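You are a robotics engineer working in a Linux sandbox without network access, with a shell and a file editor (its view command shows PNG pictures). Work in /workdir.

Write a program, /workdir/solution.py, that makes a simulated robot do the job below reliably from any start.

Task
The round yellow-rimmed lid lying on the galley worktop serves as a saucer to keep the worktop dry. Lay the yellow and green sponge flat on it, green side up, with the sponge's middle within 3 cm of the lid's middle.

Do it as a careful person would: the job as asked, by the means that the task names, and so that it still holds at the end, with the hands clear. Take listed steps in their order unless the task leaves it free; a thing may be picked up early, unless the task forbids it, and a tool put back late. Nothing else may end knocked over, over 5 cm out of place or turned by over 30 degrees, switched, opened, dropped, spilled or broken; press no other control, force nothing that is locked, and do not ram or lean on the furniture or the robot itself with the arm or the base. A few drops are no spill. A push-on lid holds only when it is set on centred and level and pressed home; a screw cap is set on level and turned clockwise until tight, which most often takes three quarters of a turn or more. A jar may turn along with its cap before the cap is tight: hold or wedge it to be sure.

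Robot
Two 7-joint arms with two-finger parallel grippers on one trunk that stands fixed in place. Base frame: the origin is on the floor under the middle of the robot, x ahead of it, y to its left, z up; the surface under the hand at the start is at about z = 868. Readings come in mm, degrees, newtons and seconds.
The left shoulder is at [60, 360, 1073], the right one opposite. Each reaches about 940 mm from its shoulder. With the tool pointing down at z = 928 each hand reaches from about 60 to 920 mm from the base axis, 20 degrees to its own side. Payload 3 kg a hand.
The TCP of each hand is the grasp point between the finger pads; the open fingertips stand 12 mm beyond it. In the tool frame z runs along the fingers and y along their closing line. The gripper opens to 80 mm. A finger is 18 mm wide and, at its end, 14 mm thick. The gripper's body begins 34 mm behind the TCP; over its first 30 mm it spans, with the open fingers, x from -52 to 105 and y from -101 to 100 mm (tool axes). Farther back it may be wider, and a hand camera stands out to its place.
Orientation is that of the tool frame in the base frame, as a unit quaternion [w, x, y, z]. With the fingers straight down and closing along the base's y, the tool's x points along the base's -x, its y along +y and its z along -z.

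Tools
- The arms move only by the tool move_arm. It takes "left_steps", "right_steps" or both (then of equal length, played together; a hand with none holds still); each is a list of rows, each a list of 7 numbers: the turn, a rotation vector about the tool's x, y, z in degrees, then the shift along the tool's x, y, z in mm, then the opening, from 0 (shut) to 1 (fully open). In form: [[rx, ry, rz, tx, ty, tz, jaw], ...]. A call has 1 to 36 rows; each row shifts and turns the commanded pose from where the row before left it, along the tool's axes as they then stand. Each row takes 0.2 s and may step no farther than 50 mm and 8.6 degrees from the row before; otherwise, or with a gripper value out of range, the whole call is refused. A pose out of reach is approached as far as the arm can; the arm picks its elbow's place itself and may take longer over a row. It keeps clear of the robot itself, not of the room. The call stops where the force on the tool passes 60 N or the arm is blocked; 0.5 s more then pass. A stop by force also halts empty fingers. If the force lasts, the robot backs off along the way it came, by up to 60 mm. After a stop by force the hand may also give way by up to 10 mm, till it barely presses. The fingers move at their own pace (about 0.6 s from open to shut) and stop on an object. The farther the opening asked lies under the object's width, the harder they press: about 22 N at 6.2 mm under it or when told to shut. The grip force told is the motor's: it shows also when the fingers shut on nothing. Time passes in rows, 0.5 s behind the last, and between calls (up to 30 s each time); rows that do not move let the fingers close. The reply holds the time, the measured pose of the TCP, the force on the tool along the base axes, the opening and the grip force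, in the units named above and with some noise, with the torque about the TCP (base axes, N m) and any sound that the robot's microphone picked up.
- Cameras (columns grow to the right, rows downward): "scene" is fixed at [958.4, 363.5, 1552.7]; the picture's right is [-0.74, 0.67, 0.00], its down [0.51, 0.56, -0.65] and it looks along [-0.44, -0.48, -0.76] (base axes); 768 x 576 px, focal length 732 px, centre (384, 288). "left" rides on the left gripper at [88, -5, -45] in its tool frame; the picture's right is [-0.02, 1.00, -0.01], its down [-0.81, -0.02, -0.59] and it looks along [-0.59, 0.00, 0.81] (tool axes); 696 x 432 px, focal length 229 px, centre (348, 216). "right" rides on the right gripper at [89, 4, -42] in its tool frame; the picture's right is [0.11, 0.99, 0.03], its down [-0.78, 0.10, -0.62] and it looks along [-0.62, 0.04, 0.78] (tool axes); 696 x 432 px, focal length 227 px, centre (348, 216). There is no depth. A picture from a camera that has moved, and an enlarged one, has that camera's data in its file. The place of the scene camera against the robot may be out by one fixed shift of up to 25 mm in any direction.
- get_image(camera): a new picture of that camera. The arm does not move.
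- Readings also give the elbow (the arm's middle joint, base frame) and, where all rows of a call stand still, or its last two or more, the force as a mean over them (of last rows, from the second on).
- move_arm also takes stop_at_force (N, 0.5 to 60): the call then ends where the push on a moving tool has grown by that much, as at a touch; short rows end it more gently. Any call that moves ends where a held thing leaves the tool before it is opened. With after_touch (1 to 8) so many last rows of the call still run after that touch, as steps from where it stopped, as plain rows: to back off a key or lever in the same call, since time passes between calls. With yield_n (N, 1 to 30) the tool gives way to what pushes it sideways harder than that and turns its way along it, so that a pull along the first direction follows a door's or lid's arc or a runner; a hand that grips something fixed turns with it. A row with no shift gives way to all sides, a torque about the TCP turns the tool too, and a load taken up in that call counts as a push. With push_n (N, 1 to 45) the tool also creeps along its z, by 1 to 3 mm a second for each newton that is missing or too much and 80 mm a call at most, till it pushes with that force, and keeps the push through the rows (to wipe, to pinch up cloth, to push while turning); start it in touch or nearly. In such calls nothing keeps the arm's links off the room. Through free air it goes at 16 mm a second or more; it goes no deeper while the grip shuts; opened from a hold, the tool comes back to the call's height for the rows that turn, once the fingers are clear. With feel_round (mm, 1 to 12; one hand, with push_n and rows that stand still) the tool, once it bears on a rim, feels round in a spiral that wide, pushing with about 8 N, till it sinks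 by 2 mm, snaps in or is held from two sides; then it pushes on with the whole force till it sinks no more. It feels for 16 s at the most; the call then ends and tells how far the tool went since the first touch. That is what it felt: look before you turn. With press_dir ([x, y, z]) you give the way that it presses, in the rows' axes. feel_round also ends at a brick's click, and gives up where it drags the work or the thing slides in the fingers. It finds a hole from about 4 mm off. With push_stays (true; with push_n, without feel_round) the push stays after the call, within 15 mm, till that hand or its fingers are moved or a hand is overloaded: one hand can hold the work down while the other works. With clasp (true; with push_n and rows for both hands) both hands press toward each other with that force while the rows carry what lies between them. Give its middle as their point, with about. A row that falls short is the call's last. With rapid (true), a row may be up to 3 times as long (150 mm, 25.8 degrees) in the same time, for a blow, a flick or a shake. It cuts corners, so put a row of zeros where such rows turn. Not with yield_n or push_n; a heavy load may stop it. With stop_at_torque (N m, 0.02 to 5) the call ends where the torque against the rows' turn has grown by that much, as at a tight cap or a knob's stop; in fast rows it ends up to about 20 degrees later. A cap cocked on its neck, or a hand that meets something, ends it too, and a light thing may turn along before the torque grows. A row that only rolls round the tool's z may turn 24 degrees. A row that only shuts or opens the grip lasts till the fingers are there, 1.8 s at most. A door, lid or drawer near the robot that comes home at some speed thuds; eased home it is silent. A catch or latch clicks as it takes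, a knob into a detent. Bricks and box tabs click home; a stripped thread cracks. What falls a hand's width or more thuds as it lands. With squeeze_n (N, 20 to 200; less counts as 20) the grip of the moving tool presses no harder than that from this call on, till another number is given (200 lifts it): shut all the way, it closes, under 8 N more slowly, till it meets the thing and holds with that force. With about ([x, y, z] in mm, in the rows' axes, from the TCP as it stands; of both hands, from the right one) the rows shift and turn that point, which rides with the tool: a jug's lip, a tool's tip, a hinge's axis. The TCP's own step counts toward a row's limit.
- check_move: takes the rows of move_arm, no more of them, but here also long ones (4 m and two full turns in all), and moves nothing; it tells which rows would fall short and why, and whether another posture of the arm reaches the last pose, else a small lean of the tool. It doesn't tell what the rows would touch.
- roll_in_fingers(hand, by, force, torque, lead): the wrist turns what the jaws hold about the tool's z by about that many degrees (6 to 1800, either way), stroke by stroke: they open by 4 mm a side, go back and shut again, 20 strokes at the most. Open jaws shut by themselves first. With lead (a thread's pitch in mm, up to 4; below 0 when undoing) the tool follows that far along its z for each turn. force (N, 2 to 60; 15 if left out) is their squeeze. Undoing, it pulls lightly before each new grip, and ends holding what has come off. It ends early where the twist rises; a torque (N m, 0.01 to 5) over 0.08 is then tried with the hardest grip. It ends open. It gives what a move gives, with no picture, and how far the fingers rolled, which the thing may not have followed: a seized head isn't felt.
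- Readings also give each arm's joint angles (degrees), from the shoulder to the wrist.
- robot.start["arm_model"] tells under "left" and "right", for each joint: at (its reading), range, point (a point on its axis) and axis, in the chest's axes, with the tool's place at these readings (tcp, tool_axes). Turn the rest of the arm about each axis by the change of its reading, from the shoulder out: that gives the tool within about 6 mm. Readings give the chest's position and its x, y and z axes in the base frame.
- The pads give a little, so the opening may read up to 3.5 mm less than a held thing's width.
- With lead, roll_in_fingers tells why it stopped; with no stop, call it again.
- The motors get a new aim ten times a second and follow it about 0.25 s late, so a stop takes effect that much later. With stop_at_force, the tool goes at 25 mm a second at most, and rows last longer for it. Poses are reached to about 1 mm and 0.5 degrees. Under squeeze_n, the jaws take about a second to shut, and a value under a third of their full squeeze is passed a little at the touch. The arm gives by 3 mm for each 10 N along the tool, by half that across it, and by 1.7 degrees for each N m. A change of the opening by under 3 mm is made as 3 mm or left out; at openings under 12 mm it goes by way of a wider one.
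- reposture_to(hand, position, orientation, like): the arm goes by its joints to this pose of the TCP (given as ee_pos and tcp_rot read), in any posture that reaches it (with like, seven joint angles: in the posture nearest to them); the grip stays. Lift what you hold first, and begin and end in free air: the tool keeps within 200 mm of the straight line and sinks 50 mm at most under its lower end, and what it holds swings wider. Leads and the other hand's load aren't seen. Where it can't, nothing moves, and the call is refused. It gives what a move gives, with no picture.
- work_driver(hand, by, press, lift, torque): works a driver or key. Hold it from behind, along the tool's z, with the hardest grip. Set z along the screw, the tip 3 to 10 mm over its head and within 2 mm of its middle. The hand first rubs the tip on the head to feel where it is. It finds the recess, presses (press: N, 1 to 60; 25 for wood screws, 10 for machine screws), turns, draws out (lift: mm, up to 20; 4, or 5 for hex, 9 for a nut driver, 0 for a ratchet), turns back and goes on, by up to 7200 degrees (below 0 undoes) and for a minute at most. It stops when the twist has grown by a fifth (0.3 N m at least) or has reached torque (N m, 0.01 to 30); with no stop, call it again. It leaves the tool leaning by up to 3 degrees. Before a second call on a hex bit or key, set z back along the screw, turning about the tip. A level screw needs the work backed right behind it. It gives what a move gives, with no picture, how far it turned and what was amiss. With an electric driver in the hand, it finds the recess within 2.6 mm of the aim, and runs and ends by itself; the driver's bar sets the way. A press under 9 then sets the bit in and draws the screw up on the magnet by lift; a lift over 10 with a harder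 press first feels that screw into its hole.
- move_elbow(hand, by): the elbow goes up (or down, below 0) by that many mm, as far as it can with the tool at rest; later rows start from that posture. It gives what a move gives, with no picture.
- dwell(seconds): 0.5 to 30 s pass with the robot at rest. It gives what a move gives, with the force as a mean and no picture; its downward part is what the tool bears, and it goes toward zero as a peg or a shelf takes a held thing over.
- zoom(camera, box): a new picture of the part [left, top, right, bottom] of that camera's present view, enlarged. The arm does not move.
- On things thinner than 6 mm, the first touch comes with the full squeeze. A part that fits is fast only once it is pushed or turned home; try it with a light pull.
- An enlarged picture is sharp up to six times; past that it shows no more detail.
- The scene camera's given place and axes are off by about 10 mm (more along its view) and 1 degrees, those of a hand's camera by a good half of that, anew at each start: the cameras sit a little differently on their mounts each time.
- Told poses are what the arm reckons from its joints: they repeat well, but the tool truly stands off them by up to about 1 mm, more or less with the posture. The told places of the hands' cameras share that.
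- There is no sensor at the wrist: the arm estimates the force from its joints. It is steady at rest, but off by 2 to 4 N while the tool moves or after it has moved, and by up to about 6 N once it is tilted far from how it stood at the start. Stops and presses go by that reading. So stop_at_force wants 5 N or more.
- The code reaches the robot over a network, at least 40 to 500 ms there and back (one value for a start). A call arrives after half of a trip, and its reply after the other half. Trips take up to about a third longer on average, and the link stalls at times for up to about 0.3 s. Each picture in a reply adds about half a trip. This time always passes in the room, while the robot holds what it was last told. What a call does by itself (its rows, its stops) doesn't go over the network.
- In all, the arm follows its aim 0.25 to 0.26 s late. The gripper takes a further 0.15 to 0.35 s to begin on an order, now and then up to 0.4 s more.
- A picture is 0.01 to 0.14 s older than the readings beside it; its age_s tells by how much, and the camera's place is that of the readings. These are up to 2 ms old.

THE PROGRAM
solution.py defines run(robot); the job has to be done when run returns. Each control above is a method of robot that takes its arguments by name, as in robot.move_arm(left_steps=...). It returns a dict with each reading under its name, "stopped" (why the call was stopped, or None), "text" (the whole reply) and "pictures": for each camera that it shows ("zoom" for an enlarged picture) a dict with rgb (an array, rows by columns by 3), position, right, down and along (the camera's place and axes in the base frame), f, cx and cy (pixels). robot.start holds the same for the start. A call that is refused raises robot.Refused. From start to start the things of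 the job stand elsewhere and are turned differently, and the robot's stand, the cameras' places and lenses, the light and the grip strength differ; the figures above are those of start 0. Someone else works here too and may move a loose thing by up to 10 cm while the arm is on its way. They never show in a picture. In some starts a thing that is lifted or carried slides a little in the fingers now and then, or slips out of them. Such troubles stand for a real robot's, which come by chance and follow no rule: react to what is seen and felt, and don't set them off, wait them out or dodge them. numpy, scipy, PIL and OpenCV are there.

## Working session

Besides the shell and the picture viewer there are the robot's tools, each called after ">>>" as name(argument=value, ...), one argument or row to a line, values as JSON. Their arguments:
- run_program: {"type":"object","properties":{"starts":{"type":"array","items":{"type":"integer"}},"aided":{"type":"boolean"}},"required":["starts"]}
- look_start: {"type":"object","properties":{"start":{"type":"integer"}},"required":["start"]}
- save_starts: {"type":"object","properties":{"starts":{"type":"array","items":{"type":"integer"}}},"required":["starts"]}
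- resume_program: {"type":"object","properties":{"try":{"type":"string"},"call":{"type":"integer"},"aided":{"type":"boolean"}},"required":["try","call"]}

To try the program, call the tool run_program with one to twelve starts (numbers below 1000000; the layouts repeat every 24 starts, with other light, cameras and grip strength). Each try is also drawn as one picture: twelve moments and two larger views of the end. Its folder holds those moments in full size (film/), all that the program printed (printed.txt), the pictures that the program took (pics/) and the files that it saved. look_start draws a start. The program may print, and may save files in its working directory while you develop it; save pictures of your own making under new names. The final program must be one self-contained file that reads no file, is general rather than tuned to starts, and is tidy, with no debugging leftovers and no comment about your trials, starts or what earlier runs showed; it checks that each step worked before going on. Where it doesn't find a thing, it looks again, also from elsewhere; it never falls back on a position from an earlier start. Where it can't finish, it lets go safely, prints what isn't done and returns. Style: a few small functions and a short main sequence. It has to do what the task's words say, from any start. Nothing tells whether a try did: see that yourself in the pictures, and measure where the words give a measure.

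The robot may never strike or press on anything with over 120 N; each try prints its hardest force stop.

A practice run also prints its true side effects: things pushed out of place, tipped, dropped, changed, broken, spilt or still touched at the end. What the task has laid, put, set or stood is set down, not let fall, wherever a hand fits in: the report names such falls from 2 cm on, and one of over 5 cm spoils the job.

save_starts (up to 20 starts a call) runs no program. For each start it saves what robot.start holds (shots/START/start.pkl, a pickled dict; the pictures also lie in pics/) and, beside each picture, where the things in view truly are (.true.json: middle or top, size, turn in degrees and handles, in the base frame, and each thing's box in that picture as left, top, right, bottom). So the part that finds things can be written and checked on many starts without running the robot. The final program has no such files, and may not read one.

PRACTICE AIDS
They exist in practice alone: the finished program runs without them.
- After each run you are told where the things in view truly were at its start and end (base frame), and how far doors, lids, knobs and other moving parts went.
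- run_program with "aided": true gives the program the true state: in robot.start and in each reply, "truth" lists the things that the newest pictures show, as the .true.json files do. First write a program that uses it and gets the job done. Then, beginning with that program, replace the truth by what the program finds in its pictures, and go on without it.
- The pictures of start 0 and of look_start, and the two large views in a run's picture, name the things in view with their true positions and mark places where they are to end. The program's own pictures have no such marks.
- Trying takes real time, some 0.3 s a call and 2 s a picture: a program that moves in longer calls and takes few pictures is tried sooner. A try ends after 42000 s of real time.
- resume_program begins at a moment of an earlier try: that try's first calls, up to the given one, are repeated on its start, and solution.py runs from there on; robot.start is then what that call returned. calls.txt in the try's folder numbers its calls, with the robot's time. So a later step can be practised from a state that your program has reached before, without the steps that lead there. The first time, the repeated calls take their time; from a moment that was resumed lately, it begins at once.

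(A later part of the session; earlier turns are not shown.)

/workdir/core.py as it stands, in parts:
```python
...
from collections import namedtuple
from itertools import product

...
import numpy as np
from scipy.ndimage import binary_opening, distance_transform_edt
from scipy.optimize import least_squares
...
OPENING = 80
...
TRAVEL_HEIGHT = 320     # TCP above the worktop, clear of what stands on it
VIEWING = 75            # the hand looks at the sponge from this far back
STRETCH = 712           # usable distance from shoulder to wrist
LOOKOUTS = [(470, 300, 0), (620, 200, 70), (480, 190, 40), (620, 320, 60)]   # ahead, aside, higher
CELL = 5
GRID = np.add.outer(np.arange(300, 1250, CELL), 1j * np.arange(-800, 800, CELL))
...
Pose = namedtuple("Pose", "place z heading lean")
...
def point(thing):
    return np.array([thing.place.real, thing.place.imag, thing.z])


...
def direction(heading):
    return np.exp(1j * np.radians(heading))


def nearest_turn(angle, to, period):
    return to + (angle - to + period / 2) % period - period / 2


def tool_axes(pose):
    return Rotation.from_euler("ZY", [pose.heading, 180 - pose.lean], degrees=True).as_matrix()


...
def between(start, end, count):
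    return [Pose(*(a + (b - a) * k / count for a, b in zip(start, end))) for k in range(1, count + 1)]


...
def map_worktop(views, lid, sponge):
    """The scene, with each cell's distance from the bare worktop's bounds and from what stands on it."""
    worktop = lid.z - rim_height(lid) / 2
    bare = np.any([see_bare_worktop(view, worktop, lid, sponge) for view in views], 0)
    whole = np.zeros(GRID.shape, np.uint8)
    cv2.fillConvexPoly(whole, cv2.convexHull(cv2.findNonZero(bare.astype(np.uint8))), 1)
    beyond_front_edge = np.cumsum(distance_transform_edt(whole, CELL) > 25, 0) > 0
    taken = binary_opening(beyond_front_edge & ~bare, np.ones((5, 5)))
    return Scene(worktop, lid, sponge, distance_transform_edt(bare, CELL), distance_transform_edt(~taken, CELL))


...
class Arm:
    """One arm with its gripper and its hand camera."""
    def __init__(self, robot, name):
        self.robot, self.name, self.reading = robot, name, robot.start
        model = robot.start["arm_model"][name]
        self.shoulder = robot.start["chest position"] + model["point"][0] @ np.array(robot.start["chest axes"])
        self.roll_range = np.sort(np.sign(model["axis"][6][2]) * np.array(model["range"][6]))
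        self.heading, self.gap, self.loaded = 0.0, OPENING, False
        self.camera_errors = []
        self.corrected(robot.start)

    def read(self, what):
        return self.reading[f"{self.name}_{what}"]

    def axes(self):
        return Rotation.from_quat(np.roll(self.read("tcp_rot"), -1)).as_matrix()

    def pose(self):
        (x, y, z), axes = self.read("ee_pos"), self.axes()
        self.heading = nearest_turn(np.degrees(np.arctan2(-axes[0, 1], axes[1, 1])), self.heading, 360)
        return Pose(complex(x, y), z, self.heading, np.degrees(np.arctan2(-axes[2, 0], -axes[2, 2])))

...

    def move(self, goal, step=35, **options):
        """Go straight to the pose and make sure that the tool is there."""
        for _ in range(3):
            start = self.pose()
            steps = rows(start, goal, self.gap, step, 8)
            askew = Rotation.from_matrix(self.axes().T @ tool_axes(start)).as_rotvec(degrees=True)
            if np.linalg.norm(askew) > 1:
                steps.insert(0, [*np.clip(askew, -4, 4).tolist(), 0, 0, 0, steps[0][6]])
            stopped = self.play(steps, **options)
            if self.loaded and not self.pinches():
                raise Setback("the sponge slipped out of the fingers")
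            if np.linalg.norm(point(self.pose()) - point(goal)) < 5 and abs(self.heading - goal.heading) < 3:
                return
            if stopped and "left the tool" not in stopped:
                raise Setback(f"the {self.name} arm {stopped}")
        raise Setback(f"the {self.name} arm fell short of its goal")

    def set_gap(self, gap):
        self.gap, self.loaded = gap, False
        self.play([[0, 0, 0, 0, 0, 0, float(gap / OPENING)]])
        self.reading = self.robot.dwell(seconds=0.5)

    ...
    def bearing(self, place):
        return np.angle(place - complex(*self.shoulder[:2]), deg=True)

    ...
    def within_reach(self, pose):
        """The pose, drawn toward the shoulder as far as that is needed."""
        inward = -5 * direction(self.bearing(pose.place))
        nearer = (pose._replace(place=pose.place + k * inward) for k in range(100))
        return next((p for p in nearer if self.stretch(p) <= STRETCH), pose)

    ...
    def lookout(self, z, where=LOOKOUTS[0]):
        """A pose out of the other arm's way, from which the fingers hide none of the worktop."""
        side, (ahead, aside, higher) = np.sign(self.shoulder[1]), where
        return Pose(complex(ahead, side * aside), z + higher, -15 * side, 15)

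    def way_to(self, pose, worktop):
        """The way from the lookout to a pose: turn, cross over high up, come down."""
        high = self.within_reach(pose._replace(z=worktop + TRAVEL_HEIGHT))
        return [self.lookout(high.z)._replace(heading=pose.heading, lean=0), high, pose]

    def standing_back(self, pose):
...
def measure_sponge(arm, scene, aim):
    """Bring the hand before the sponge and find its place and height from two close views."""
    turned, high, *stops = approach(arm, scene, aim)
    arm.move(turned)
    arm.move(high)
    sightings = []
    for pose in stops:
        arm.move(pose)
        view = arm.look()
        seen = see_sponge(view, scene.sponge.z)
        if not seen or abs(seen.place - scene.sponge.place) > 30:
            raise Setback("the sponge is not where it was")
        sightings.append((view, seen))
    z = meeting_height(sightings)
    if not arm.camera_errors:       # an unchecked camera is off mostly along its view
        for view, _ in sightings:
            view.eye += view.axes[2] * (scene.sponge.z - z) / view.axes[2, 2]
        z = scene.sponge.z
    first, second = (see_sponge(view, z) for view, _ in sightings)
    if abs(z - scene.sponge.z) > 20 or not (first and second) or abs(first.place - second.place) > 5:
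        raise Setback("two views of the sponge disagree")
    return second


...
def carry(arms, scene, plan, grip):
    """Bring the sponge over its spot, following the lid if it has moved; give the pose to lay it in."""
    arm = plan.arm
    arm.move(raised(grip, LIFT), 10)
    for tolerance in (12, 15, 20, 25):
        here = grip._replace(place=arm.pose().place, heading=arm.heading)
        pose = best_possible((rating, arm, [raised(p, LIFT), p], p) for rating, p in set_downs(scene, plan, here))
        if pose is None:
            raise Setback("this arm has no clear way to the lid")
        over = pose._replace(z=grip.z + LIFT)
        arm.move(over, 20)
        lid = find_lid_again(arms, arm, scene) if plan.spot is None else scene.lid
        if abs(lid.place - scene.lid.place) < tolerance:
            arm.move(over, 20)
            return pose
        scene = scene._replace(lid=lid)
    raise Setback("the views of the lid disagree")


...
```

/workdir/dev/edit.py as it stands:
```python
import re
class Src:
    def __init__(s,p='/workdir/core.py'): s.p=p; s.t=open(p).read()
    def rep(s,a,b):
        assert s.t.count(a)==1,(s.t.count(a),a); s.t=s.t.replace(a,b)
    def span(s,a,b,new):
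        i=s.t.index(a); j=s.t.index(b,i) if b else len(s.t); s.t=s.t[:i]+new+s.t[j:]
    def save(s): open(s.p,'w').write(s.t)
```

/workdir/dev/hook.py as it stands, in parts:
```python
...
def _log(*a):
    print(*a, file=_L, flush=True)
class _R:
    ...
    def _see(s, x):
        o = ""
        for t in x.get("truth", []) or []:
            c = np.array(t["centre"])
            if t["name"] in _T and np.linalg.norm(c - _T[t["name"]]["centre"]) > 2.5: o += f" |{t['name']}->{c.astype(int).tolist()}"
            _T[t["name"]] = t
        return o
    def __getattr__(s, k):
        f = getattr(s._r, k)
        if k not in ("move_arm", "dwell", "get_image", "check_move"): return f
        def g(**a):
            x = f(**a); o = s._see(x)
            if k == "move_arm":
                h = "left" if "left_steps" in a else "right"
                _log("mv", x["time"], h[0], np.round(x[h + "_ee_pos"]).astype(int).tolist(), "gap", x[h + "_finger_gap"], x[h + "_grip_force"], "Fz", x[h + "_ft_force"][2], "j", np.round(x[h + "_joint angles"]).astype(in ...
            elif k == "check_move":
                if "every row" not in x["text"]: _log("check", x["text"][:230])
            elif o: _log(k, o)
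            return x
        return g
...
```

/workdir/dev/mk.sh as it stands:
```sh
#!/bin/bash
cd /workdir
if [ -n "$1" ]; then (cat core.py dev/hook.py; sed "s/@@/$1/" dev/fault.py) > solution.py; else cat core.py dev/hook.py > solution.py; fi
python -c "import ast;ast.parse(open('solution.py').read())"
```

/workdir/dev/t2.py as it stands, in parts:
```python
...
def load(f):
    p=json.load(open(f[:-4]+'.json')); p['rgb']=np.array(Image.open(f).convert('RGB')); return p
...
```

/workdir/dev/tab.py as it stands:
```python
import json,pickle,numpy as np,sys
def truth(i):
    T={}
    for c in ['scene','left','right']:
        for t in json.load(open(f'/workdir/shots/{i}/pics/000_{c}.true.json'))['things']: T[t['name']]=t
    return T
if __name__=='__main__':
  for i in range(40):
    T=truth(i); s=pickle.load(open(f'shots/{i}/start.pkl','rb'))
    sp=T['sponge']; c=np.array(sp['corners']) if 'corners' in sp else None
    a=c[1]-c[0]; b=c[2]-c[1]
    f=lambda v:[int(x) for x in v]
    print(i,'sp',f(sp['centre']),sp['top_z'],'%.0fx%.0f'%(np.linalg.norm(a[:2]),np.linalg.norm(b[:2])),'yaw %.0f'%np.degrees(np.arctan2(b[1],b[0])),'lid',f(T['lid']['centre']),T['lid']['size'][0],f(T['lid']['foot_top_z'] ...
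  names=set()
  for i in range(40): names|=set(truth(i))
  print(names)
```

View /workdir/runs/011_start21/film.png

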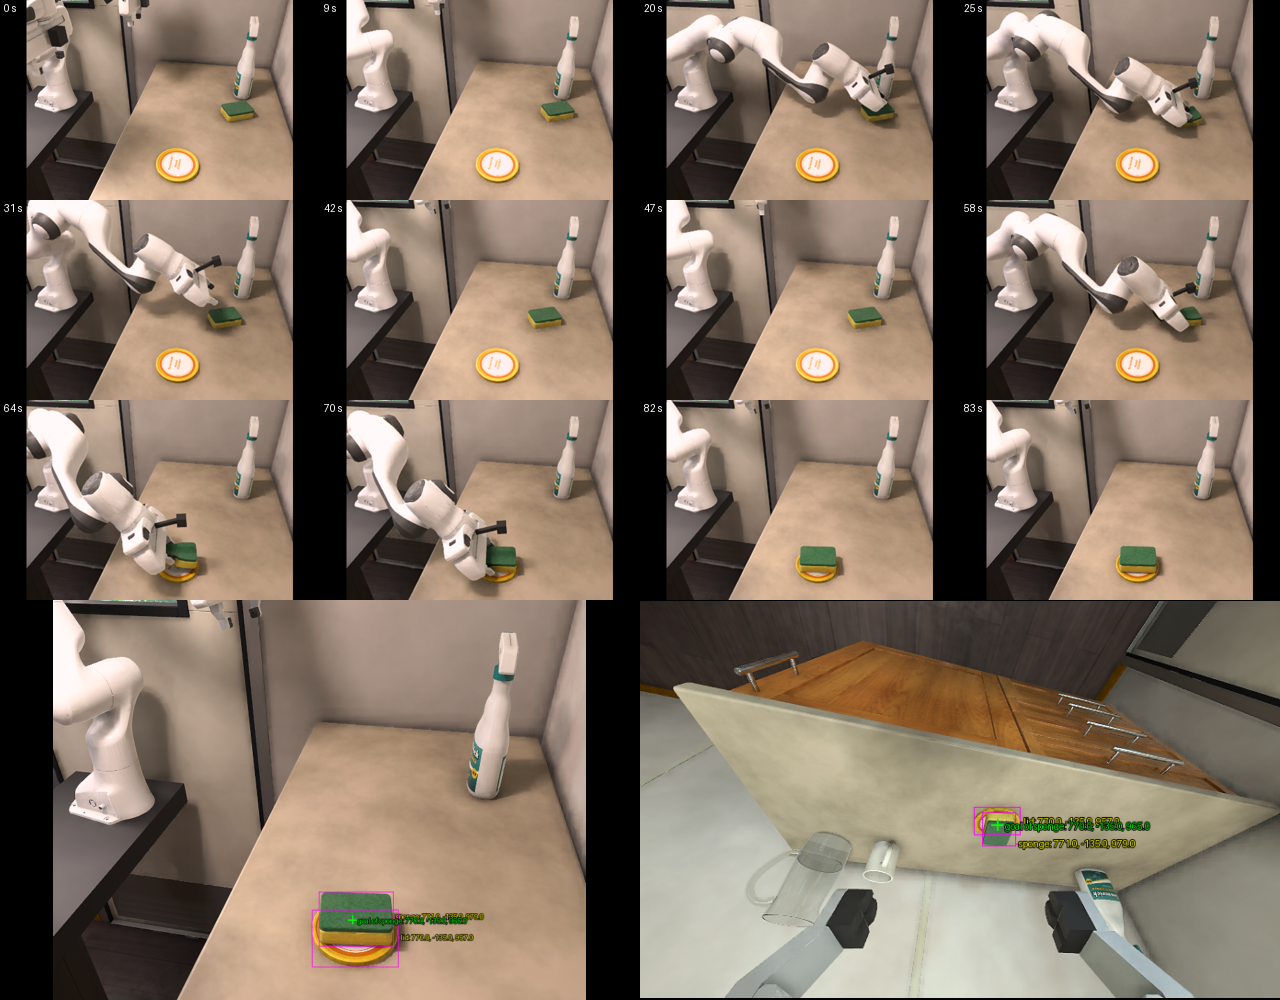

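```bash
cd /workdir; grep -l blocked runs/*/log.txt; cat > dev/t10.py <<'E'
import re,glob,sys,pickle; sys.path[:0]=['/workdir','/workdir/dev']
import numpy as np
from core import GRID
from tab import truth
R=[]
for f in sorted(glob.glob('runs/*/log.txt')):
    try: w,l,s,bare,room=pickle.load(open(f[:-7]+'scene1.pkl','rb'))
    except: continue
    i=int(f.split('start')[1][:-8]); T=truth(i%24); yaw=np.radians(T['lid']['yaw']-90)
    P=GRID[bare>0]*np.exp(-1j*yaw); wall=np.percentile(P.imag,99.8)
    E=[(complex(*eval(m[1])[:2])*np.exp(-1j*yaw)).imag for l in open(f) if (m:=re.search(r'el (\[.*?\])',l))]
    R.append((round(wall-max(E)),f[5:-8],i%24,round(wall),round(max(E)),round(np.degrees(yaw))))
for r in sorted(R)[:25]: print(r)
E
python dev/t10.py; ls runs/011_start21/film
```

```text
runs/011_start21/log.txt
(69, '011_start21', 21, 521, 451, 1)
(78, '009_start300014', 14, 660, 582, -2)
(92, '007_start240021', 21, 516, 424, 1)
(98, '005_start21', 21, 521, 424, 1)
(98, '011_start16', 16, 537, 439, -3)
(103, '005_start8', 8, 574, 471, -5)
(120, '005_start5', 5, 514, 394, -3)
(125, '005_start2', 2, 537, 412, 2)
(126, '009_start300005', 5, 519, 394, -3)
(132, '007_start240018', 18, 547, 415, 5)
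(133, '009_start300008', 8, 572, 439, -5)
(135, '009_start300002', 2, 540, 406, 2)
(136, '006_start112', 16, 536, 401, -3)
(137, '011_start34', 10, 636, 499, -5)
(138, '006_start114', 18, 553, 415, 5)
(139, '005_start6', 6, 543, 404, 2)
(139, '010_start26', 2, 542, 403, 2)
(143, '010_start300019', 19, 541, 398, 2)
(147, '007_start960016', 16, 543, 397, -3)
(150, '009_start300003', 3, 568, 417, 7)
(154, '007_start480015', 15, 537, 382, -1)
(158, '010_start300016', 16, 547, 389, -3)
(158, '010_start300018', 18, 560, 402, 5)
(162, '006_start111', 15, 538, 376, -1)
(164, '009_start300006', 6, 545, 381, 2)
00_0s.png
01_9s.png
02_20s.png
03_25s.png
04_31s.png
05_42s.png
06_47s.png
07_58s.png
08_64s.png
09_70s.png
10_82s.png
11_83s.png
```

View /workdir/shots/21/pics/000_scene.png

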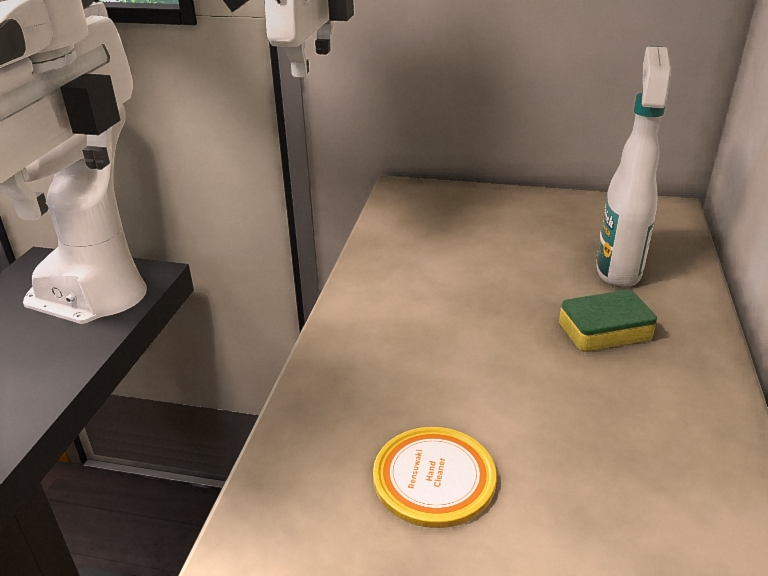

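```bash
cd /workdir && grep '^mv.* l ' runs/009_start300014/log.txt | sed 's/gap.*Fz [-0-9.]*//' | cut -c1-110 | sed -n 1,80p; cat > dev/x1.py <<'E'

def run(robot):
    arm = Arm(robot, "left"); z = 1275
    def show(t): print(t, np.round(arm.read("ee_pos")).astype(int).tolist(), round(arm.pose().heading), np.round(arm.read("joint angles")).astype(int).tolist(), np.round(arm.read("elbow")).astype(int).tolist(), arm.reading["time"], arm.reading["stopped"] or "")
    def mv(t, p, n=1):
        for q in between(arm.pose(), p, n): arm.move(q); show(t)
    def up():
        try: arm.reading = robot.move_elbow(hand="left", by=100); show("elbow")
        except robot.Refused as e: print("refused", e)
    def rp(p):
        j = arm.read("joint angles"); b = arm.bearing(p.place)
        like = [-b, j[1], 0, j[3], 0, j[5], p.heading - b]
        try:
            arm.reading = robot.reposture_to(hand="left", position=point(p).tolist(), orientation=np.roll(Rotation.from_matrix(tool_axes(p)).as_quat(), 1).tolist(), like=[float(x) for x in like]); arm.heading = p.heading; show("repost")
        except robot.Refused as e: print("refused", e)
    L = arm.lookout(z); mv("look", L); up(); rp(L)
    for h, lean, P, Q in ((-170, -52, 880 + 91j, 700 - 130j), (78, 0, 600 + 210j, 710 + 60j)):
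        print("== reposture")
        T = L._replace(heading=h, lean=0); rp(T); mv("high", Pose(P, z, h, lean), 3); mv("lid", Pose(Q, z, h, lean)); mv("back", T, 3); rp(L)
        print("== ahead")
        T = Pose(600 + 250j, z, h, 0); mv("turn", T, 3); mv("high", Pose(P, z, h, lean), 2); mv("lid", Pose(Q, z, h, lean)); mv("back", T, 2); mv("look", L, 3); up(); rp(L)
        print("== ahead, reposture")
        rp(T); mv("high", Pose(P, z, h, lean), 2); mv("lid", Pose(Q, z, h, lean)); mv("back", T, 2); rp(L)
    print(arm.reading["text"])
E
cat core.py dev/x1.py > solution.py
```

```text
mv 2.0 l [470, 299, 1322]  j [11, -32, -3, 117, 0, 80, -6] el [-37, 384, 1384]  
mv 4.5 l [619, 201, 1392]  j [14, 3, 2, 72, 0, 91, 1] el [153, 334, 1385]  
mv 6.9 l [481, 190, 1360]  j [16, -24, 5, 104, 1, 84, 6] el [8, 367, 1395]  
mv 9.7 l [621, 320, 1383]  j [9, -2, -6, 79, 3, 88, -12] el [129, 358, 1392]  
mv 23.1 l [470, 300, 1322]  j [10, -32, -2, 118, 1, 80, -6] el [-38, 380, 1384]  
mv 31.7 l [470, 300, 1287]  j [43, -25, -26, 109, -9, 97, -151] el [35, 432, 1391]  
mv 34.5 l [470, 299, 1276]  j [53, -31, -32, 113, -16, 94, -191] el [34, 466, 1381]  
mv 38.1 l [830, 72, 1277]  j [30, 30, -15, 66, 28, 42, -209] el [266, 268, 1309]  
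mv 40.5 l [832, 72, 1035]  j [2, 39, 22, 89, 5, 9, -205] el [317, 318, 1270]  
mv 42.4 l [865, 121, 1034]  j [-9, 45, 32, 83, -7, 13, -202] el [336, 358, 1248]  
mv 44.1 l [880, 116, 1011]  j [-8, 50, 32, 78, -14, 13, -196] el [351, 355, 1222]  
mv 46.6 l [903, 100, 983]  j [-4, 59, 32, 67, -19, 16, -194] el [369, 340, 1177]  
mv 48.0 l [903, 100, 984]  j [-4, 59, 32, 67, -19, 16, -194] el [369, 340, 1178] stopped in row 1 (left hand):
mv 50.8 l [904, 100, 1013]  j [-5, 56, 33, 66, -19, 18, -194] el [364, 340, 1189]   |sponge->[931, 79, 1005]
mv 54.3 l [720, -19, 1014]  j [16, 30, 12, 106, -26, -2, -164] el [274, 281, 1307]   |sponge->[747, -40, 1006]
mv 57.2 l [730, -58, 1013]  j [23, 34, 8, 99, -21, 1, -165] el [280, 255, 1291]   |sponge->[757, -78, 1005]
mv 60.1 l [686, -126, 1012]  j [38, 34, -3, 98, -24, 1, -153] el [254, 212, 1290]   |sponge->[713, -147, 1004]
mv 62.9 l [736, -40, 1014]  j [18, 33, 11, 100, -24, 0, -165] el [284, 270, 1293]   |sponge->[763, -61, 1006]
mv 65.3 l [730, -56, 1013]  j [22, 34, 8, 99, -24, 1, -162] el [281, 258, 1291]   |sponge->[757, -77, 1005]
mv 68.3 l [686, -123, 1013]  j [39, 33, -4, 99, -23, 1, -154] el [253, 213, 1292]   |sponge->[713, -144, 1005]
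mv 72.8 l [903, 99, 1014]  j [-4, 56, 32, 67, -17, 18, -195] el [363, 338, 1192]   |sponge->[930, 79, 1005]
mv 75.5 l [904, 99, 983]  j [-4, 59, 31, 67, -18, 16, -195] el [369, 337, 1177]   |sponge->[931, 78, 977]
mv 77.1 l [904, 99, 981]  j [-4, 59, 31, 67, -18, 16, -195] el [369, 337, 1176]  
mv 80.1 l [858, 129, 1032]  j [-14, 45, 36, 86, -20, 12, -192] el [335, 377, 1248]  
mv 82.3 l [858, 129, 1277]  j [-13, 38, 44, 61, -17, 43, -192] el [308, 358, 1285]  
mv 85.8 l [470, 299, 1277]  j [-5, -25, 10, 114, 4, 91, -209] el [0, 340, 1393]  
mv 90.7 l [470, 299, 1278]  j [-32, -34, 26, 119, 24, 87, -64] el [-19, 268, 1376]  
mv 92.5 l [470, 299, 1277]  j [-41, -43, 32, 124, 28, 81, -30] el [-36, 219, 1352]  
mv 95.4 l [619, 199, 1346]  j [-56, -5, 68, 84, 5, 83, -2] el [126, 321, 1390]  
mv 97.8 l [480, 190, 1317]  j [-40, -40, 41, 112, 29, 86, -17] el [-24, 218, 1355]  
mv 100.4 l [620, 319, 1338]  j [-54, -10, 51, 90, 12, 82, -18] el [110, 320, 1393]  
mv 112.3 l [470, 301, 1276]  j [-43, -44, 33, 124, 30, 82, -32] el [-33, 212, 1349]  
mv 120.6 l [471, 300, 1277]  j [-11, -23, 15, 111, 6, 95, -170] el [15, 330, 1395]  
mv 122.9 l [471, 300, 1276]  j [18, -25, -8, 114, -4, 91, -209] el [9, 389, 1394]  
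mv 128.9 l [828, 77, 1280]  j [156, -56, -95, 63, -58, 53, -180] el [337, 396, 1242]  
mv 132.1 l [828, 74, 1034]  j [150, -67, -109, 83, -74, 29, -168] el [360, 444, 1172]  
mv 134.6 l [866, 119, 1034]  j [149, -72, -106, 76, -69, 33, -179] el [365, 448, 1150]  
mv 136.9 l [882, 118, 1012]  j [153, -75, -107, 71, -69, 33, -182] el [373, 433, 1131]  
mv 139.6 l [904, 96, 983]  j [160, -80, -108, 60, -68, 33, -186] el [384, 393, 1102]  
mv 141.1 l [904, 96, 983]  j [160, -80, -108, 60, -68, 33, -186] el [384, 393, 1102] stopped in row 1 (left ha
mv 144.8 l [904, 95, 1012]  j [160, -78, -106, 60, -67, 35, -186] el [382, 393, 1114]   |sponge->[930, 73, 100
mv 148.4 l [738, -57, 1012]  j [160, -61, -114, 90, -87, 26, -143] el [360, 389, 1198]   |sponge->[765, -79, 1
mv 150.6 l [739, -59, 1014]  j [160, -61, -114, 90, -86, 27, -143] el [360, 389, 1198]   |sponge->[765, -81, 1
mv 152.6 l [738, -59, 993]  j [162, -61, -117, 89, -89, 25, -140] el [363, 384, 1194]   |sponge->[765, -81, 98
mv 154.1 l [739, -59, 992]  j [162, -61, -117, 89, -89, 24, -140] el [363, 384, 1193]  
mv 156.9 l [696, -24, 1043]  j [150, -52, -110, 102, -87, 24, -138] el [329, 425, 1246]  
mv 159.1 l [696, -24, 1277]  j [146, -46, -89, 89, -62, 46, -158] el [295, 418, 1293]  
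mv 162.3 l [470, 299, 1278]  j [93, -54, -47, 110, -39, 108, -174] el [132, 578, 1305]  
mv 167.2 l [470, 299, 1277]  j [52, -37, -33, 119, -12, 85, -39] el [13, 495, 1367]  
mv 169.2 l [471, 300, 1277]  j [37, -37, -21, 125, -14, 76, 6] el [-25, 462, 1371]  
mv 171.8 l [618, 200, 1347]  j [41, -2, -24, 84, -1, 83, 2] el [132, 342, 1391]  
mv 174.2 l [479, 190, 1316]  j [45, -28, -16, 114, -12, 79, 16] el [22, 430, 1390]  
mv 176.8 l [620, 320, 1339]  j [40, -7, -34, 90, -2, 81, -9] el [112, 376, 1395]  
mv 190.0 l [470, 300, 1277]  j [38, -38, -21, 125, -15, 76, 6] el [-25, 464, 1371]  
```

>>> run_program(
  starts=[14],
  aided=true,
)

```text
start 14: the program crashed; ended at 20 s after 10 calls; force stops 0; side effects: none; picture: runs/012_start14/film.png
truly, at the start (base frame, mm): sponge middle [930.0, 82.0, 977.0]; lid middle [760.0, -67.0, 965.0], turned 88.0 degrees; mug middle [827.0, -374.0, 1011.0], turned 115.0 degrees
truly, at the end (base frame, mm): sponge middle [930.0, 82.0, 977.0]; lid middle [760.0, -67.0, 965.0], turned 88.0 degrees; mug middle [827.0, -374.0, 1011.0], turned 115.0 degrees
truly, parts that move: spray bottle trigger turns from 0 (shut) to 20 (open) degrees: -0 at the start, -0 to -0 on the way, -0 at the end
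look [470, 300, 1275] -15 [12, -34, -3, 126, 0, 74, -6] [-48, 387, 1380] 1.7 
elbow [469, 300, 1275] -15 [12, -34, -3, 126, 0, 74, -6] [-48, 387, 1380] 2.8 
repost [470, 300, 1275] -15 [8, -34, -1, 126, 2, 74, -7] [-48, 377, 1381] 3.9 
== reposture
repost [470, 300, 1275] -170 [12, -25, -3, 114, -1, 91, -160] [5, 375, 1395] 8.5 
high [606, 230, 1275] -170 [13, -9, 2, 104, -8, 70, -153] [90, 350, 1398] 11.0 
high [744, 160, 1276] -170 [16, 11, 4, 85, -22, 55, -142] [195, 316, 1367] 12.9 
high [879, 90, 1276] -170 [21, 44, 1, 42, -33, 52, -138] [319, 256, 1242] 14.8 
Traceback (most recent call last):
  File "solution.py", line 683, in run
    T = L._replace(heading=h, lean=0); rp(T); mv("high", Pose(P, z, h, lean), 3); mv("lid", Pose(Q, z, h, lean)); mv("back", T, 3); rp(L)
                                                                                  ~~^^^^^^^^^^^^^^^^^^^^^^^^^^^^
  File "solution.py", line 670, in mv
    for q in between(arm.pose(), p, n): arm.move(q); show(t)
                                        ~~~~~~~~^^^
  File "solution.py", line 330, in move
    raise Setback(f"the {self.name} arm fell short of its goal")
<run_path>.Setback: the left arm fell short of its goal
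```

```bash
cd /workdir && cp core.py dev/core_011.py && cat > dev/e12.py <<'E'
import sys; sys.path.insert(0,'/workdir/dev')
from edit import Src
s=Src()
s.rep("from itertools import product","from contextlib import suppress\nfrom itertools import product")
s.rep('''STRETCH = 712           # usable distance from shoulder to wrist
''','''STRETCH = 712           # usable distance from shoulder to wrist
TURNING = 480           # the hand turns this far from the shoulder
''')
s.rep('''        self.roll_range = np.sort(np.sign(model["axis"][6][2]) * np.array(model["range"][6]))
        self.heading, self.gap, self.loaded = 0.0, OPENING, False
''','''        self.swing_sense, self.roll_sense = np.sign([model["axis"][0][2], model["axis"][6][2]])
        self.roll_range = np.sort(self.roll_sense * np.array(model["range"][6]))
        self.gap, self.loaded = OPENING, False
''')
s.span('''        self.heading = nearest_turn(np.degrees(np.arctan2(-axes[0, 1]''','''    def move(self''','''        roughly = self.bearing(complex(x, y)) + self.roll_sense * self.read("joint angles")[6]
        heading = nearest_turn(np.degrees(np.arctan2(-axes[0, 1], axes[1, 1])), roughly, 360)
        return Pose(complex(x, y), z, heading, np.degrees(np.arctan2(-axes[2, 0], -axes[2, 2])))

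    def is_at(self, goal):
        pose = self.pose()
        return np.linalg.norm(point(pose) - point(goal)) < 5 and abs(pose.heading - goal.heading) < 3

    def play(self, steps, **options):
        """Run any number of rows; tell why they stopped, if so."""
        for first in range(0, len(steps), 36):
            self.reading = self.robot.move_arm(**{f"{self.name}_steps": steps[first:first + 36]}, **options)
            if self.reading["stopped"]:
                return self.reading["stopped"]
        return None

''')
s.rep('''            if np.linalg.norm(point(self.pose()) - point(goal)) < 5 and abs(self.heading - goal.heading) < 3:
''','''            if self.is_at(goal):
''')
s.rep('''    def set_gap(self''','''    def swing_to(self, goal):
        """Go by the joints to a pose in free air, with the elbow upright and so clear of side walls."""
        bearing = self.bearing(goal.place)
        upright = np.array([self.swing_sense * bearing, -20, 0, 110, 0, 85, self.roll_sense * (goal.heading - bearing)])
        orientation = np.roll(Rotation.from_matrix(tool_axes(goal)).as_quat(), 1)
        with suppress(self.robot.Refused):
            self.reading = self.robot.reposture_to(hand=self.name, position=point(goal).tolist(),
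                                                   orientation=orientation.tolist(), like=upright.tolist())
        if not self.is_at(goal):
            self.move(goal)

    def set_gap(self''')
s.rep('''        """The way from the lookout to a pose: turn, cross over high up, come down."""
        high = self.within_reach(pose._replace(z=worktop + TRAVEL_HEIGHT))
        return [self.lookout(high.z)._replace(heading=pose.heading, lean=0), high, pose]
''','''        """The way to a pose: turn near the shoulder, reach out high up, come down."""
        high = self.within_reach(pose._replace(z=worktop + TRAVEL_HEIGHT))
        near = complex(*self.shoulder[:2]) + TURNING * direction(self.bearing(pose.place))
        return [high._replace(place=near, lean=0), high, pose]
''')
s.rep("    arm.move(turned)\n","    arm.swing_to(turned)\n")
s.rep("here = grip._replace(place=arm.pose().place, heading=arm.heading)","here = arm.pose()._replace(z=grip.z, lean=grip.lean)")
s.rep('''            arm.move(pose)


def advance''','''            arm.move(pose)
        arm.swing_to(arm.lookout(worktop + TRAVEL_HEIGHT))


def advance''')
s.rep('''    beyond_front_edge = np.cumsum(distance_transform_edt(whole, CELL) > 25, 0) > 0
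    taken = binary_opening(beyond_front_edge & ~bare, np.ones((5, 5)))
''','''    beyond_front_edge = np.cumsum(distance_transform_edt(whole, CELL) > 25, 0) > 0
    with_side_walls = binary_dilation(beyond_front_edge, np.ones((1, 41)))
    taken = binary_opening(with_side_walls & ~bare, np.ones((5, 5)))
''')
s.rep("import binary_opening,","import binary_dilation, binary_opening,")
s.save()
h=Src('/workdir/dev/hook.py')
h.rep('("move_arm", "dwell", "get_image", "check_move")','("move_arm", "dwell", "get_image", "check_move", "reposture_to")')
h.rep('''            x = f(**a); o = s._see(x)
            if k == "move_arm":
                h = "left" if "left_steps" in a else "right"
                _log("mv",''','''            try: x = f(**a)
            except s._r.Refused as e:
                _log("REFUSED", k, e); raise
            o = s._see(x)
            if k in ("move_arm", "reposture_to"):
                h = a.get("hand") or ("left" if "left_steps" in a else "right")
                _log("mv" if k == "move_arm" else "mvJ",''')
h.save()
E
python dev/e12.py && grep -n 'arm.heading\|self.heading' core.py; dev/mk.sh
```

```text
41:Plan = namedtuple("Plan", "arm heading lean behind skew spot")  # spot: None for the lid
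```

>>> run_program(
  starts=[21,14,300014,720023,18,8,16,20,5,2,10,15],
  aided=true,
)

```text
start 21: the program ran to its end; ended at 52 s after 40 calls; force stops 0; side effects: none; picture: runs/013_start21/film.png
truly, at the start (base frame, mm): sponge middle [939.0, 144.0, 969.0]; lid middle [770.0, -135.0, 957.0], turned 91.0 degrees
truly, at the end (base frame, mm): sponge middle [778.0, -148.0, 979.0]; lid middle [770.0, -135.0, 957.0], turned 91.0 degrees
truly, parts that move: spray bottle trigger turns from 0 (shut) to 20 (open) degrees: -0 at the start, -0 to -0 on the way, -0 at the end; top galley unit drawer slides from 0 (shut) to 414 (open) mm: 0 at the start, 0 to 0 on the way, 0 at the end; second galley unit drawer slides from 0 (shut) to 414 (open) mm: 0 at the start, 0 to 0 on the way, 0 at the end
Done: the sponge lies green side up on the lid, 17 mm from its middle.

start 14: the program ran to its end; ended at 52 s after 32 calls; force stops 0; side effects: none; picture: runs/013_start14/film.png
truly, at the start (base frame, mm): sponge middle [930.0, 82.0, 977.0]; lid middle [760.0, -67.0, 965.0], turned 88.0 degrees; mug middle [827.0, -374.0, 1011.0], turned 115.0 degrees
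truly, at the end (base frame, mm): sponge middle [760.0, -67.0, 987.0]; lid middle [760.0, -68.0, 965.0], turned 88.0 degrees
truly, parts that move: spray bottle trigger turns from 0 (shut) to 20 (open) degrees: -0 at the start, -0 to -0 on the way, -0 at the end; top galley unit drawer slides from 0 (shut) to 423 (open) mm: 0 at the start, 0 to 0 on the way, 0 at the end; second galley unit drawer slides from 0 (shut) to 423 (open) mm: 0 at the start, 0 to 0 on the way, 0 at the end
Done: the sponge lies green side up on the lid, 3 mm from its middle.

start 300014: the program ran to its end; ended at 52 s after 32 calls; force stops 0; side effects: none; picture: runs/013_start300014/film.png
truly, at the start (base frame, mm): sponge middle [930.0, 82.0, 977.0]; lid middle [760.0, -67.0, 965.0], turned 88.0 degrees; top galley unit drawer middle [770.0, 286.0, 832.0], slid to 0.0 (shut 0.0, open 423.0)
truly, at the end (base frame, mm): sponge middle [758.0, -72.0, 987.0]; lid middle [760.0, -67.0, 965.0], turned 88.0 degrees
truly, parts that move: top galley unit drawer slides from 0 (shut) to 423 (open) mm: 0 at the start, 0 to 0 on the way, 0 at the end; spray bottle trigger turns from 0 (shut) to 20 (open) degrees: -0 at the start, -0 to -0 on the way, -0 at the end; second galley unit drawer slides from 0 (shut) to 423 (open) mm: 0 at the start, 0 to 0 on the way, 0 at the end
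Done: the sponge lies green side up on the lid, 4 mm from its middle.

start 720023: the program ran to its end; ended at 36 s after 33 calls; force stops 0; side effects: none; picture: runs/013_start720023/film.png
truly, at the start (base frame, mm): sponge middle [643.0, 83.0, 973.0]; lid middle [772.0, -103.0, 961.0], turned 89.0 degrees; mug middle [715.0, -408.0, 1006.0], turned 176.0 degrees; spray bottle middle [904.0, 393.0, 1107.0], turned -86.0 degrees; top galley unit drawer middle [779.0, 245.0, 829.0], slid to 0.0 (shut 0.0, open 417.0)
truly, at the end (base frame, mm): sponge middle [774.0, -103.0, 983.0]; lid middle [772.0, -103.0, 961.0], turned 89.0 degrees; mug middle [715.0, -408.0, 1006.0], turned 176.0 degrees
truly, parts that move: top galley unit drawer slides from 0 (shut) to 417 (open) mm: 0 at the start, 0 to 0 on the way, 0 at the end; second galley unit drawer slides from 0 (shut) to 417 (open) mm: 0 at the start, 0 to 0 on the way, 0 at the end
Done: the sponge lies green side up on the lid, 6 mm from its middle.

start 18: the program ran to its end; ended at 41 s after 31 calls; force stops 0; side effects: none; picture: runs/013_start18/film.png
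truly, at the start (base frame, mm): sponge middle [627.0, 323.0, 855.0]; lid middle [736.0, 15.0, 844.0], turned 95.0 degrees; spray bottle trigger middle [834.0, 439.0, 1049.0], turned to -0.0 degrees (shut 0.0, open 20.0); mug middle [814.0, -248.0, 885.0], turned 157.0 degrees
truly, at the end (base frame, mm): sponge middle [736.0, 13.0, 864.0]; lid middle [736.0, 15.0, 844.0], turned 95.0 degrees; spray bottle trigger middle [834.0, 439.0, 1049.0], turned to -0.0 degrees (shut 0.0, open 20.0); spray bottle middle [834.0, 405.0, 965.0], turned -90.0 degrees
truly, parts that move: spray bottle trigger turns from 0 (shut) to 20 (open) degrees: -0 at the start, -0 to -0 on the way, -0 at the end; top galley unit drawer slides from 0 (shut) to 372 (open) mm: 0 at the start, 0 to 0 on the way, 0 at the end; second galley unit drawer slides from 0 (shut) to 372 (open) mm: 0 at the start, 0 to 0 on the way, 0 at the end; third galley unit drawer slides from 0 (shut) to 372 (open) mm: 0 at the start, 0 to 0 on the way, 0 at the end
Done: the sponge lies green side up on the lid, 1 mm from its middle.

start 8: the program ran to its end; ended at 40 s after 31 calls; force stops 0; side effects: none; picture: runs/013_start8/film.png
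truly, at the start (base frame, mm): sponge middle [761.0, 245.0, 838.0]; lid middle [778.0, -82.0, 827.0], turned 85.0 degrees; mug middle [746.0, -347.0, 867.0], turned 157.0 degrees; water jug middle [769.0, -570.0, 920.0], turned -110.0 degrees; top galley unit drawer middle [806.0, 221.0, 713.0], slid to 0.0 (shut 0.0, open 364.0)
truly, at the end (base frame, mm): sponge middle [777.0, -78.0, 847.0]; lid middle [777.0, -83.0, 827.0], turned 85.0 degrees; mug middle [746.0, -347.0, 867.0], turned 157.0 degrees
truly, parts that move: top galley unit drawer slides from 0 (shut) to 364 (open) mm: 0 at the start, 0 to 0 on the way, 0 at the end; spray bottle trigger turns from 0 (shut) to 20 (open) degrees: -0 at the start, -0 to -0 on the way, -0 at the end; second galley unit drawer slides from 0 (shut) to 364 (open) mm: 0 at the start, 0 to 0 on the way, 0 at the end; third galley unit drawer slides from 0 (shut) to 364 (open) mm: 0 at the start, 0 to 0 on the way, 0 at the end
Done: the sponge lies green side up on the lid, 5 mm from its middle.

start 16: the program ran to its end; ended at 45 s after 36 calls; force stops 0; side effects: none; picture: runs/013_start16/film.png
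truly, at the start (base frame, mm): sponge middle [822.0, 76.0, 857.0]; lid middle [796.0, -102.0, 847.0], turned 87.0 degrees; mug middle [657.0, -388.0, 887.0], turned 164.0 degrees; water jug middle [681.0, -542.0, 942.0], turned -153.0 degrees; top galley unit drawer middle [811.0, 210.0, 729.0], slid to 0.0 (shut 0.0, open 374.0); spray bottle middle [945.0, 349.0, 968.0], turned -100.0 degrees
truly, at the end (base frame, mm): sponge middle [799.0, -106.0, 866.0]; lid middle [796.0, -102.0, 847.0], turned 87.0 degrees; mug middle [657.0, -388.0, 887.0], turned 164.0 degrees; water jug middle [681.0, -542.0, 942.0], turned -153.0 degrees
truly, parts that move: top galley unit drawer slides from 0 (shut) to 374 (open) mm: 0 at the start, 0 to 0 on the way, 0 at the end; spray bottle trigger turns from 0 (shut) to 20 (open) degrees: -0 at the start, -0 to -0 on the way, -0 at the end; second galley unit drawer slides from 0 (shut) to 374 (open) mm: 0 at the start, 0 to 0 on the way, 0 at the end; third galley unit drawer slides from 0 (shut) to 374 (open) mm: 0 at the start, 0 to 0 on the way, 0 at the end
Done: the sponge lies green side up on the lid, 3 mm from its middle.

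start 20: the program ran to its end; ended at 42 s after 31 calls; force stops 0; side effects: none; picture: runs/013_start20/film.png
truly, at the start (base frame, mm): sponge middle [865.0, 363.0, 935.0]; lid middle [786.0, 80.0, 923.0], turned 97.0 degrees; mug middle [818.0, -265.0, 967.0], turned 82.0 degrees
truly, at the end (base frame, mm): sponge middle [786.0, 77.0, 945.0]; lid middle [786.0, 80.0, 923.0], turned 97.0 degrees; mug middle [818.0, -265.0, 967.0], turned 82.0 degrees
truly, parts that move: spray bottle trigger turns from 0 (shut) to 20 (open) degrees: -0 at the start, -0 to -0 on the way, -0 at the end; top galley unit drawer slides from 0 (shut) to 405 (open) mm: 0 at the start, 0 to 0 on the way, 0 at the end; second galley unit drawer slides from 0 (shut) to 405 (open) mm: 0 at the start, 0 to 0 on the way, 0 at the end
Done: the sponge lies green side up on the lid, 3 mm from its middle.

start 5: the program ran to its end; ended at 38 s after 31 calls; force stops 0; side effects: none; picture: runs/013_start5/film.png
truly, at the start (base frame, mm): sponge middle [685.0, 21.0, 868.0]; lid middle [721.0, -127.0, 857.0], turned 87.0 degrees; mug middle [596.0, -333.0, 897.0], turned 130.0 degrees; water jug middle [654.0, -569.0, 952.0], turned -139.0 degrees; spray bottle middle [898.0, 224.0, 981.0], turned -108.0 degrees; top galley unit drawer middle [738.0, 183.0, 740.0], slid to 0.0 (shut 0.0, open 372.0)
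truly, at the end (base frame, mm): sponge middle [724.0, -126.0, 877.0]; lid middle [720.0, -129.0, 857.0], turned 87.0 degrees; mug middle [596.0, -333.0, 897.0], turned 130.0 degrees; water jug middle [654.0, -569.0, 952.0], turned -139.0 degrees
truly, parts that move: top galley unit drawer slides from 0 (shut) to 372 (open) mm: 0 at the start, 0 to 0 on the way, 0 at the end; spray bottle trigger turns from 0 (shut) to 20 (open) degrees: -0 at the start, -0 to -0 on the way, -0 at the end; second galley unit drawer slides from 0 (shut) to 372 (open) mm: 0 at the start, 0 to 0 on the way, 0 at the end; third galley unit drawer slides from 0 (shut) to 372 (open) mm: 0 at the start, 0 to 0 on the way, 0 at the end
Done: the sponge lies green side up on the lid, 3 mm from its middle.

start 2: the program ran to its end; ended at 53 s after 31 calls; force stops 0; side effects: none; picture: runs/013_start2/film.png
truly, at the start (base frame, mm): sponge middle [658.0, 232.0, 873.0]; lid middle [748.0, -44.0, 862.0], turned 92.0 degrees; mug middle [802.0, -261.0, 903.0], turned 135.0 degrees; spray bottle trigger middle [855.0, 463.0, 1083.0], turned to -0.0 degrees (shut 0.0, open 20.0); spray bottle middle [849.0, 427.0, 993.0], turned -100.0 degrees; top galley unit drawer middle [735.0, 272.0, 743.0], slid to 0.0 (shut 0.0, open 378.0); water jug middle [936.0, -405.0, 958.0], turned -132.0 degrees
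truly, at the end (base frame, mm): sponge middle [748.0, -42.0, 882.0]; lid middle [748.0, -44.0, 862.0], turned 92.0 degrees; spray bottle trigger middle [855.0, 463.0, 1083.0], turned to -0.0 degrees (shut 0.0, open 20.0); mug middle [802.0, -261.0, 903.0], turned 135.0 degrees
truly, parts that move: spray bottle trigger turns from 0 (shut) to 20 (open) degrees: -0 at the start, -0 to -0 on the way, -0 at the end; top galley unit drawer slides from 0 (shut) to 378 (open) mm: 0 at the start, 0 to 0 on the way, 0 at the end; second galley unit drawer slides from 0 (shut) to 378 (open) mm: 0 at the start, 0 to 0 on the way, 0 at the end; third galley unit drawer slides from 0 (shut) to 378 (open) mm: 0 at the start, 0 to 0 on the way, 0 at the end
Done: the sponge lies green side up on the lid, 2 mm from its middle.

start 10: the program ran to its end; ended at 41 s after 31 calls; force stops 0; side effects: none; picture: runs/013_start10/film.png
truly, at the start (base frame, mm): sponge middle [861.0, 44.0, 958.0]; lid middle [779.0, -93.0, 946.0], turned 85.0 degrees; mug middle [701.0, -379.0, 991.0], turned 174.0 degrees; water jug middle [753.0, -559.0, 1050.0], turned -157.0 degrees
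truly, at the end (base frame, mm): sponge middle [782.0, -92.0, 968.0]; lid middle [779.0, -93.0, 946.0], turned 85.0 degrees; mug middle [701.0, -379.0, 991.0], turned 174.0 degrees; water jug middle [753.0, -559.0, 1050.0], turned -157.0 degrees
truly, parts that move: spray bottle trigger turns from 0 (shut) to 20 (open) degrees: -0 at the start, -0 to -0 on the way, -0 at the end; top galley unit drawer slides from 0 (shut) to 410 (open) mm: 0 at the start, 0 to 0 on the way, 0 at the end; second galley unit drawer slides from 0 (shut) to 410 (open) mm: 0 at the start, 0 to 0 on the way, 0 at the end
Done: the sponge lies green side up on the lid, 3 mm from its middle.

start 15: the program ran to its end; ended at 36 s after 31 calls; force stops 0; side effects: none; picture: runs/013_start15/film.png
truly, at the start (base frame, mm): sponge middle [728.0, 208.0, 937.0]; lid middle [766.0, -132.0, 925.0], turned 89.0 degrees; spray bottle trigger middle [877.0, 311.0, 1150.0], turned to -0.0 degrees (shut 0.0, open 20.0); mug middle [753.0, -423.0, 969.0], turned 111.0 degrees; spray bottle middle [880.0, 273.0, 1058.0], turned -84.0 degrees; top galley unit drawer middle [768.0, 208.0, 797.0], slid to 0.0 (shut 0.0, open 408.0)
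truly, at the end (base frame, mm): sponge middle [764.0, -137.0, 947.0]; lid middle [766.0, -132.0, 925.0], turned 89.0 degrees; spray bottle trigger middle [877.0, 311.0, 1150.0], turned to -0.0 degrees (shut 0.0, open 20.0); mug middle [753.0, -423.0, 969.0], turned 111.0 degrees
truly, parts that move: spray bottle trigger turns from 0 (shut) to 20 (open) degrees: -0 at the start, -0 to -0 on the way, -0 at the end; top galley unit drawer slides from 0 (shut) to 408 (open) mm: 0 at the start, 0 to 0 on the way, 0 at the end; second galley unit drawer slides from 0 (shut) to 408 (open) mm: 0 at the start, 0 to 0 on the way, 0 at the end; third galley unit drawer slides from 0 (shut) to 408 (open) mm: 0 at the start, 0 to 0 on the way, 0 at the end
Done: the sponge lies green side up on the lid, 5 mm from its middle.
```

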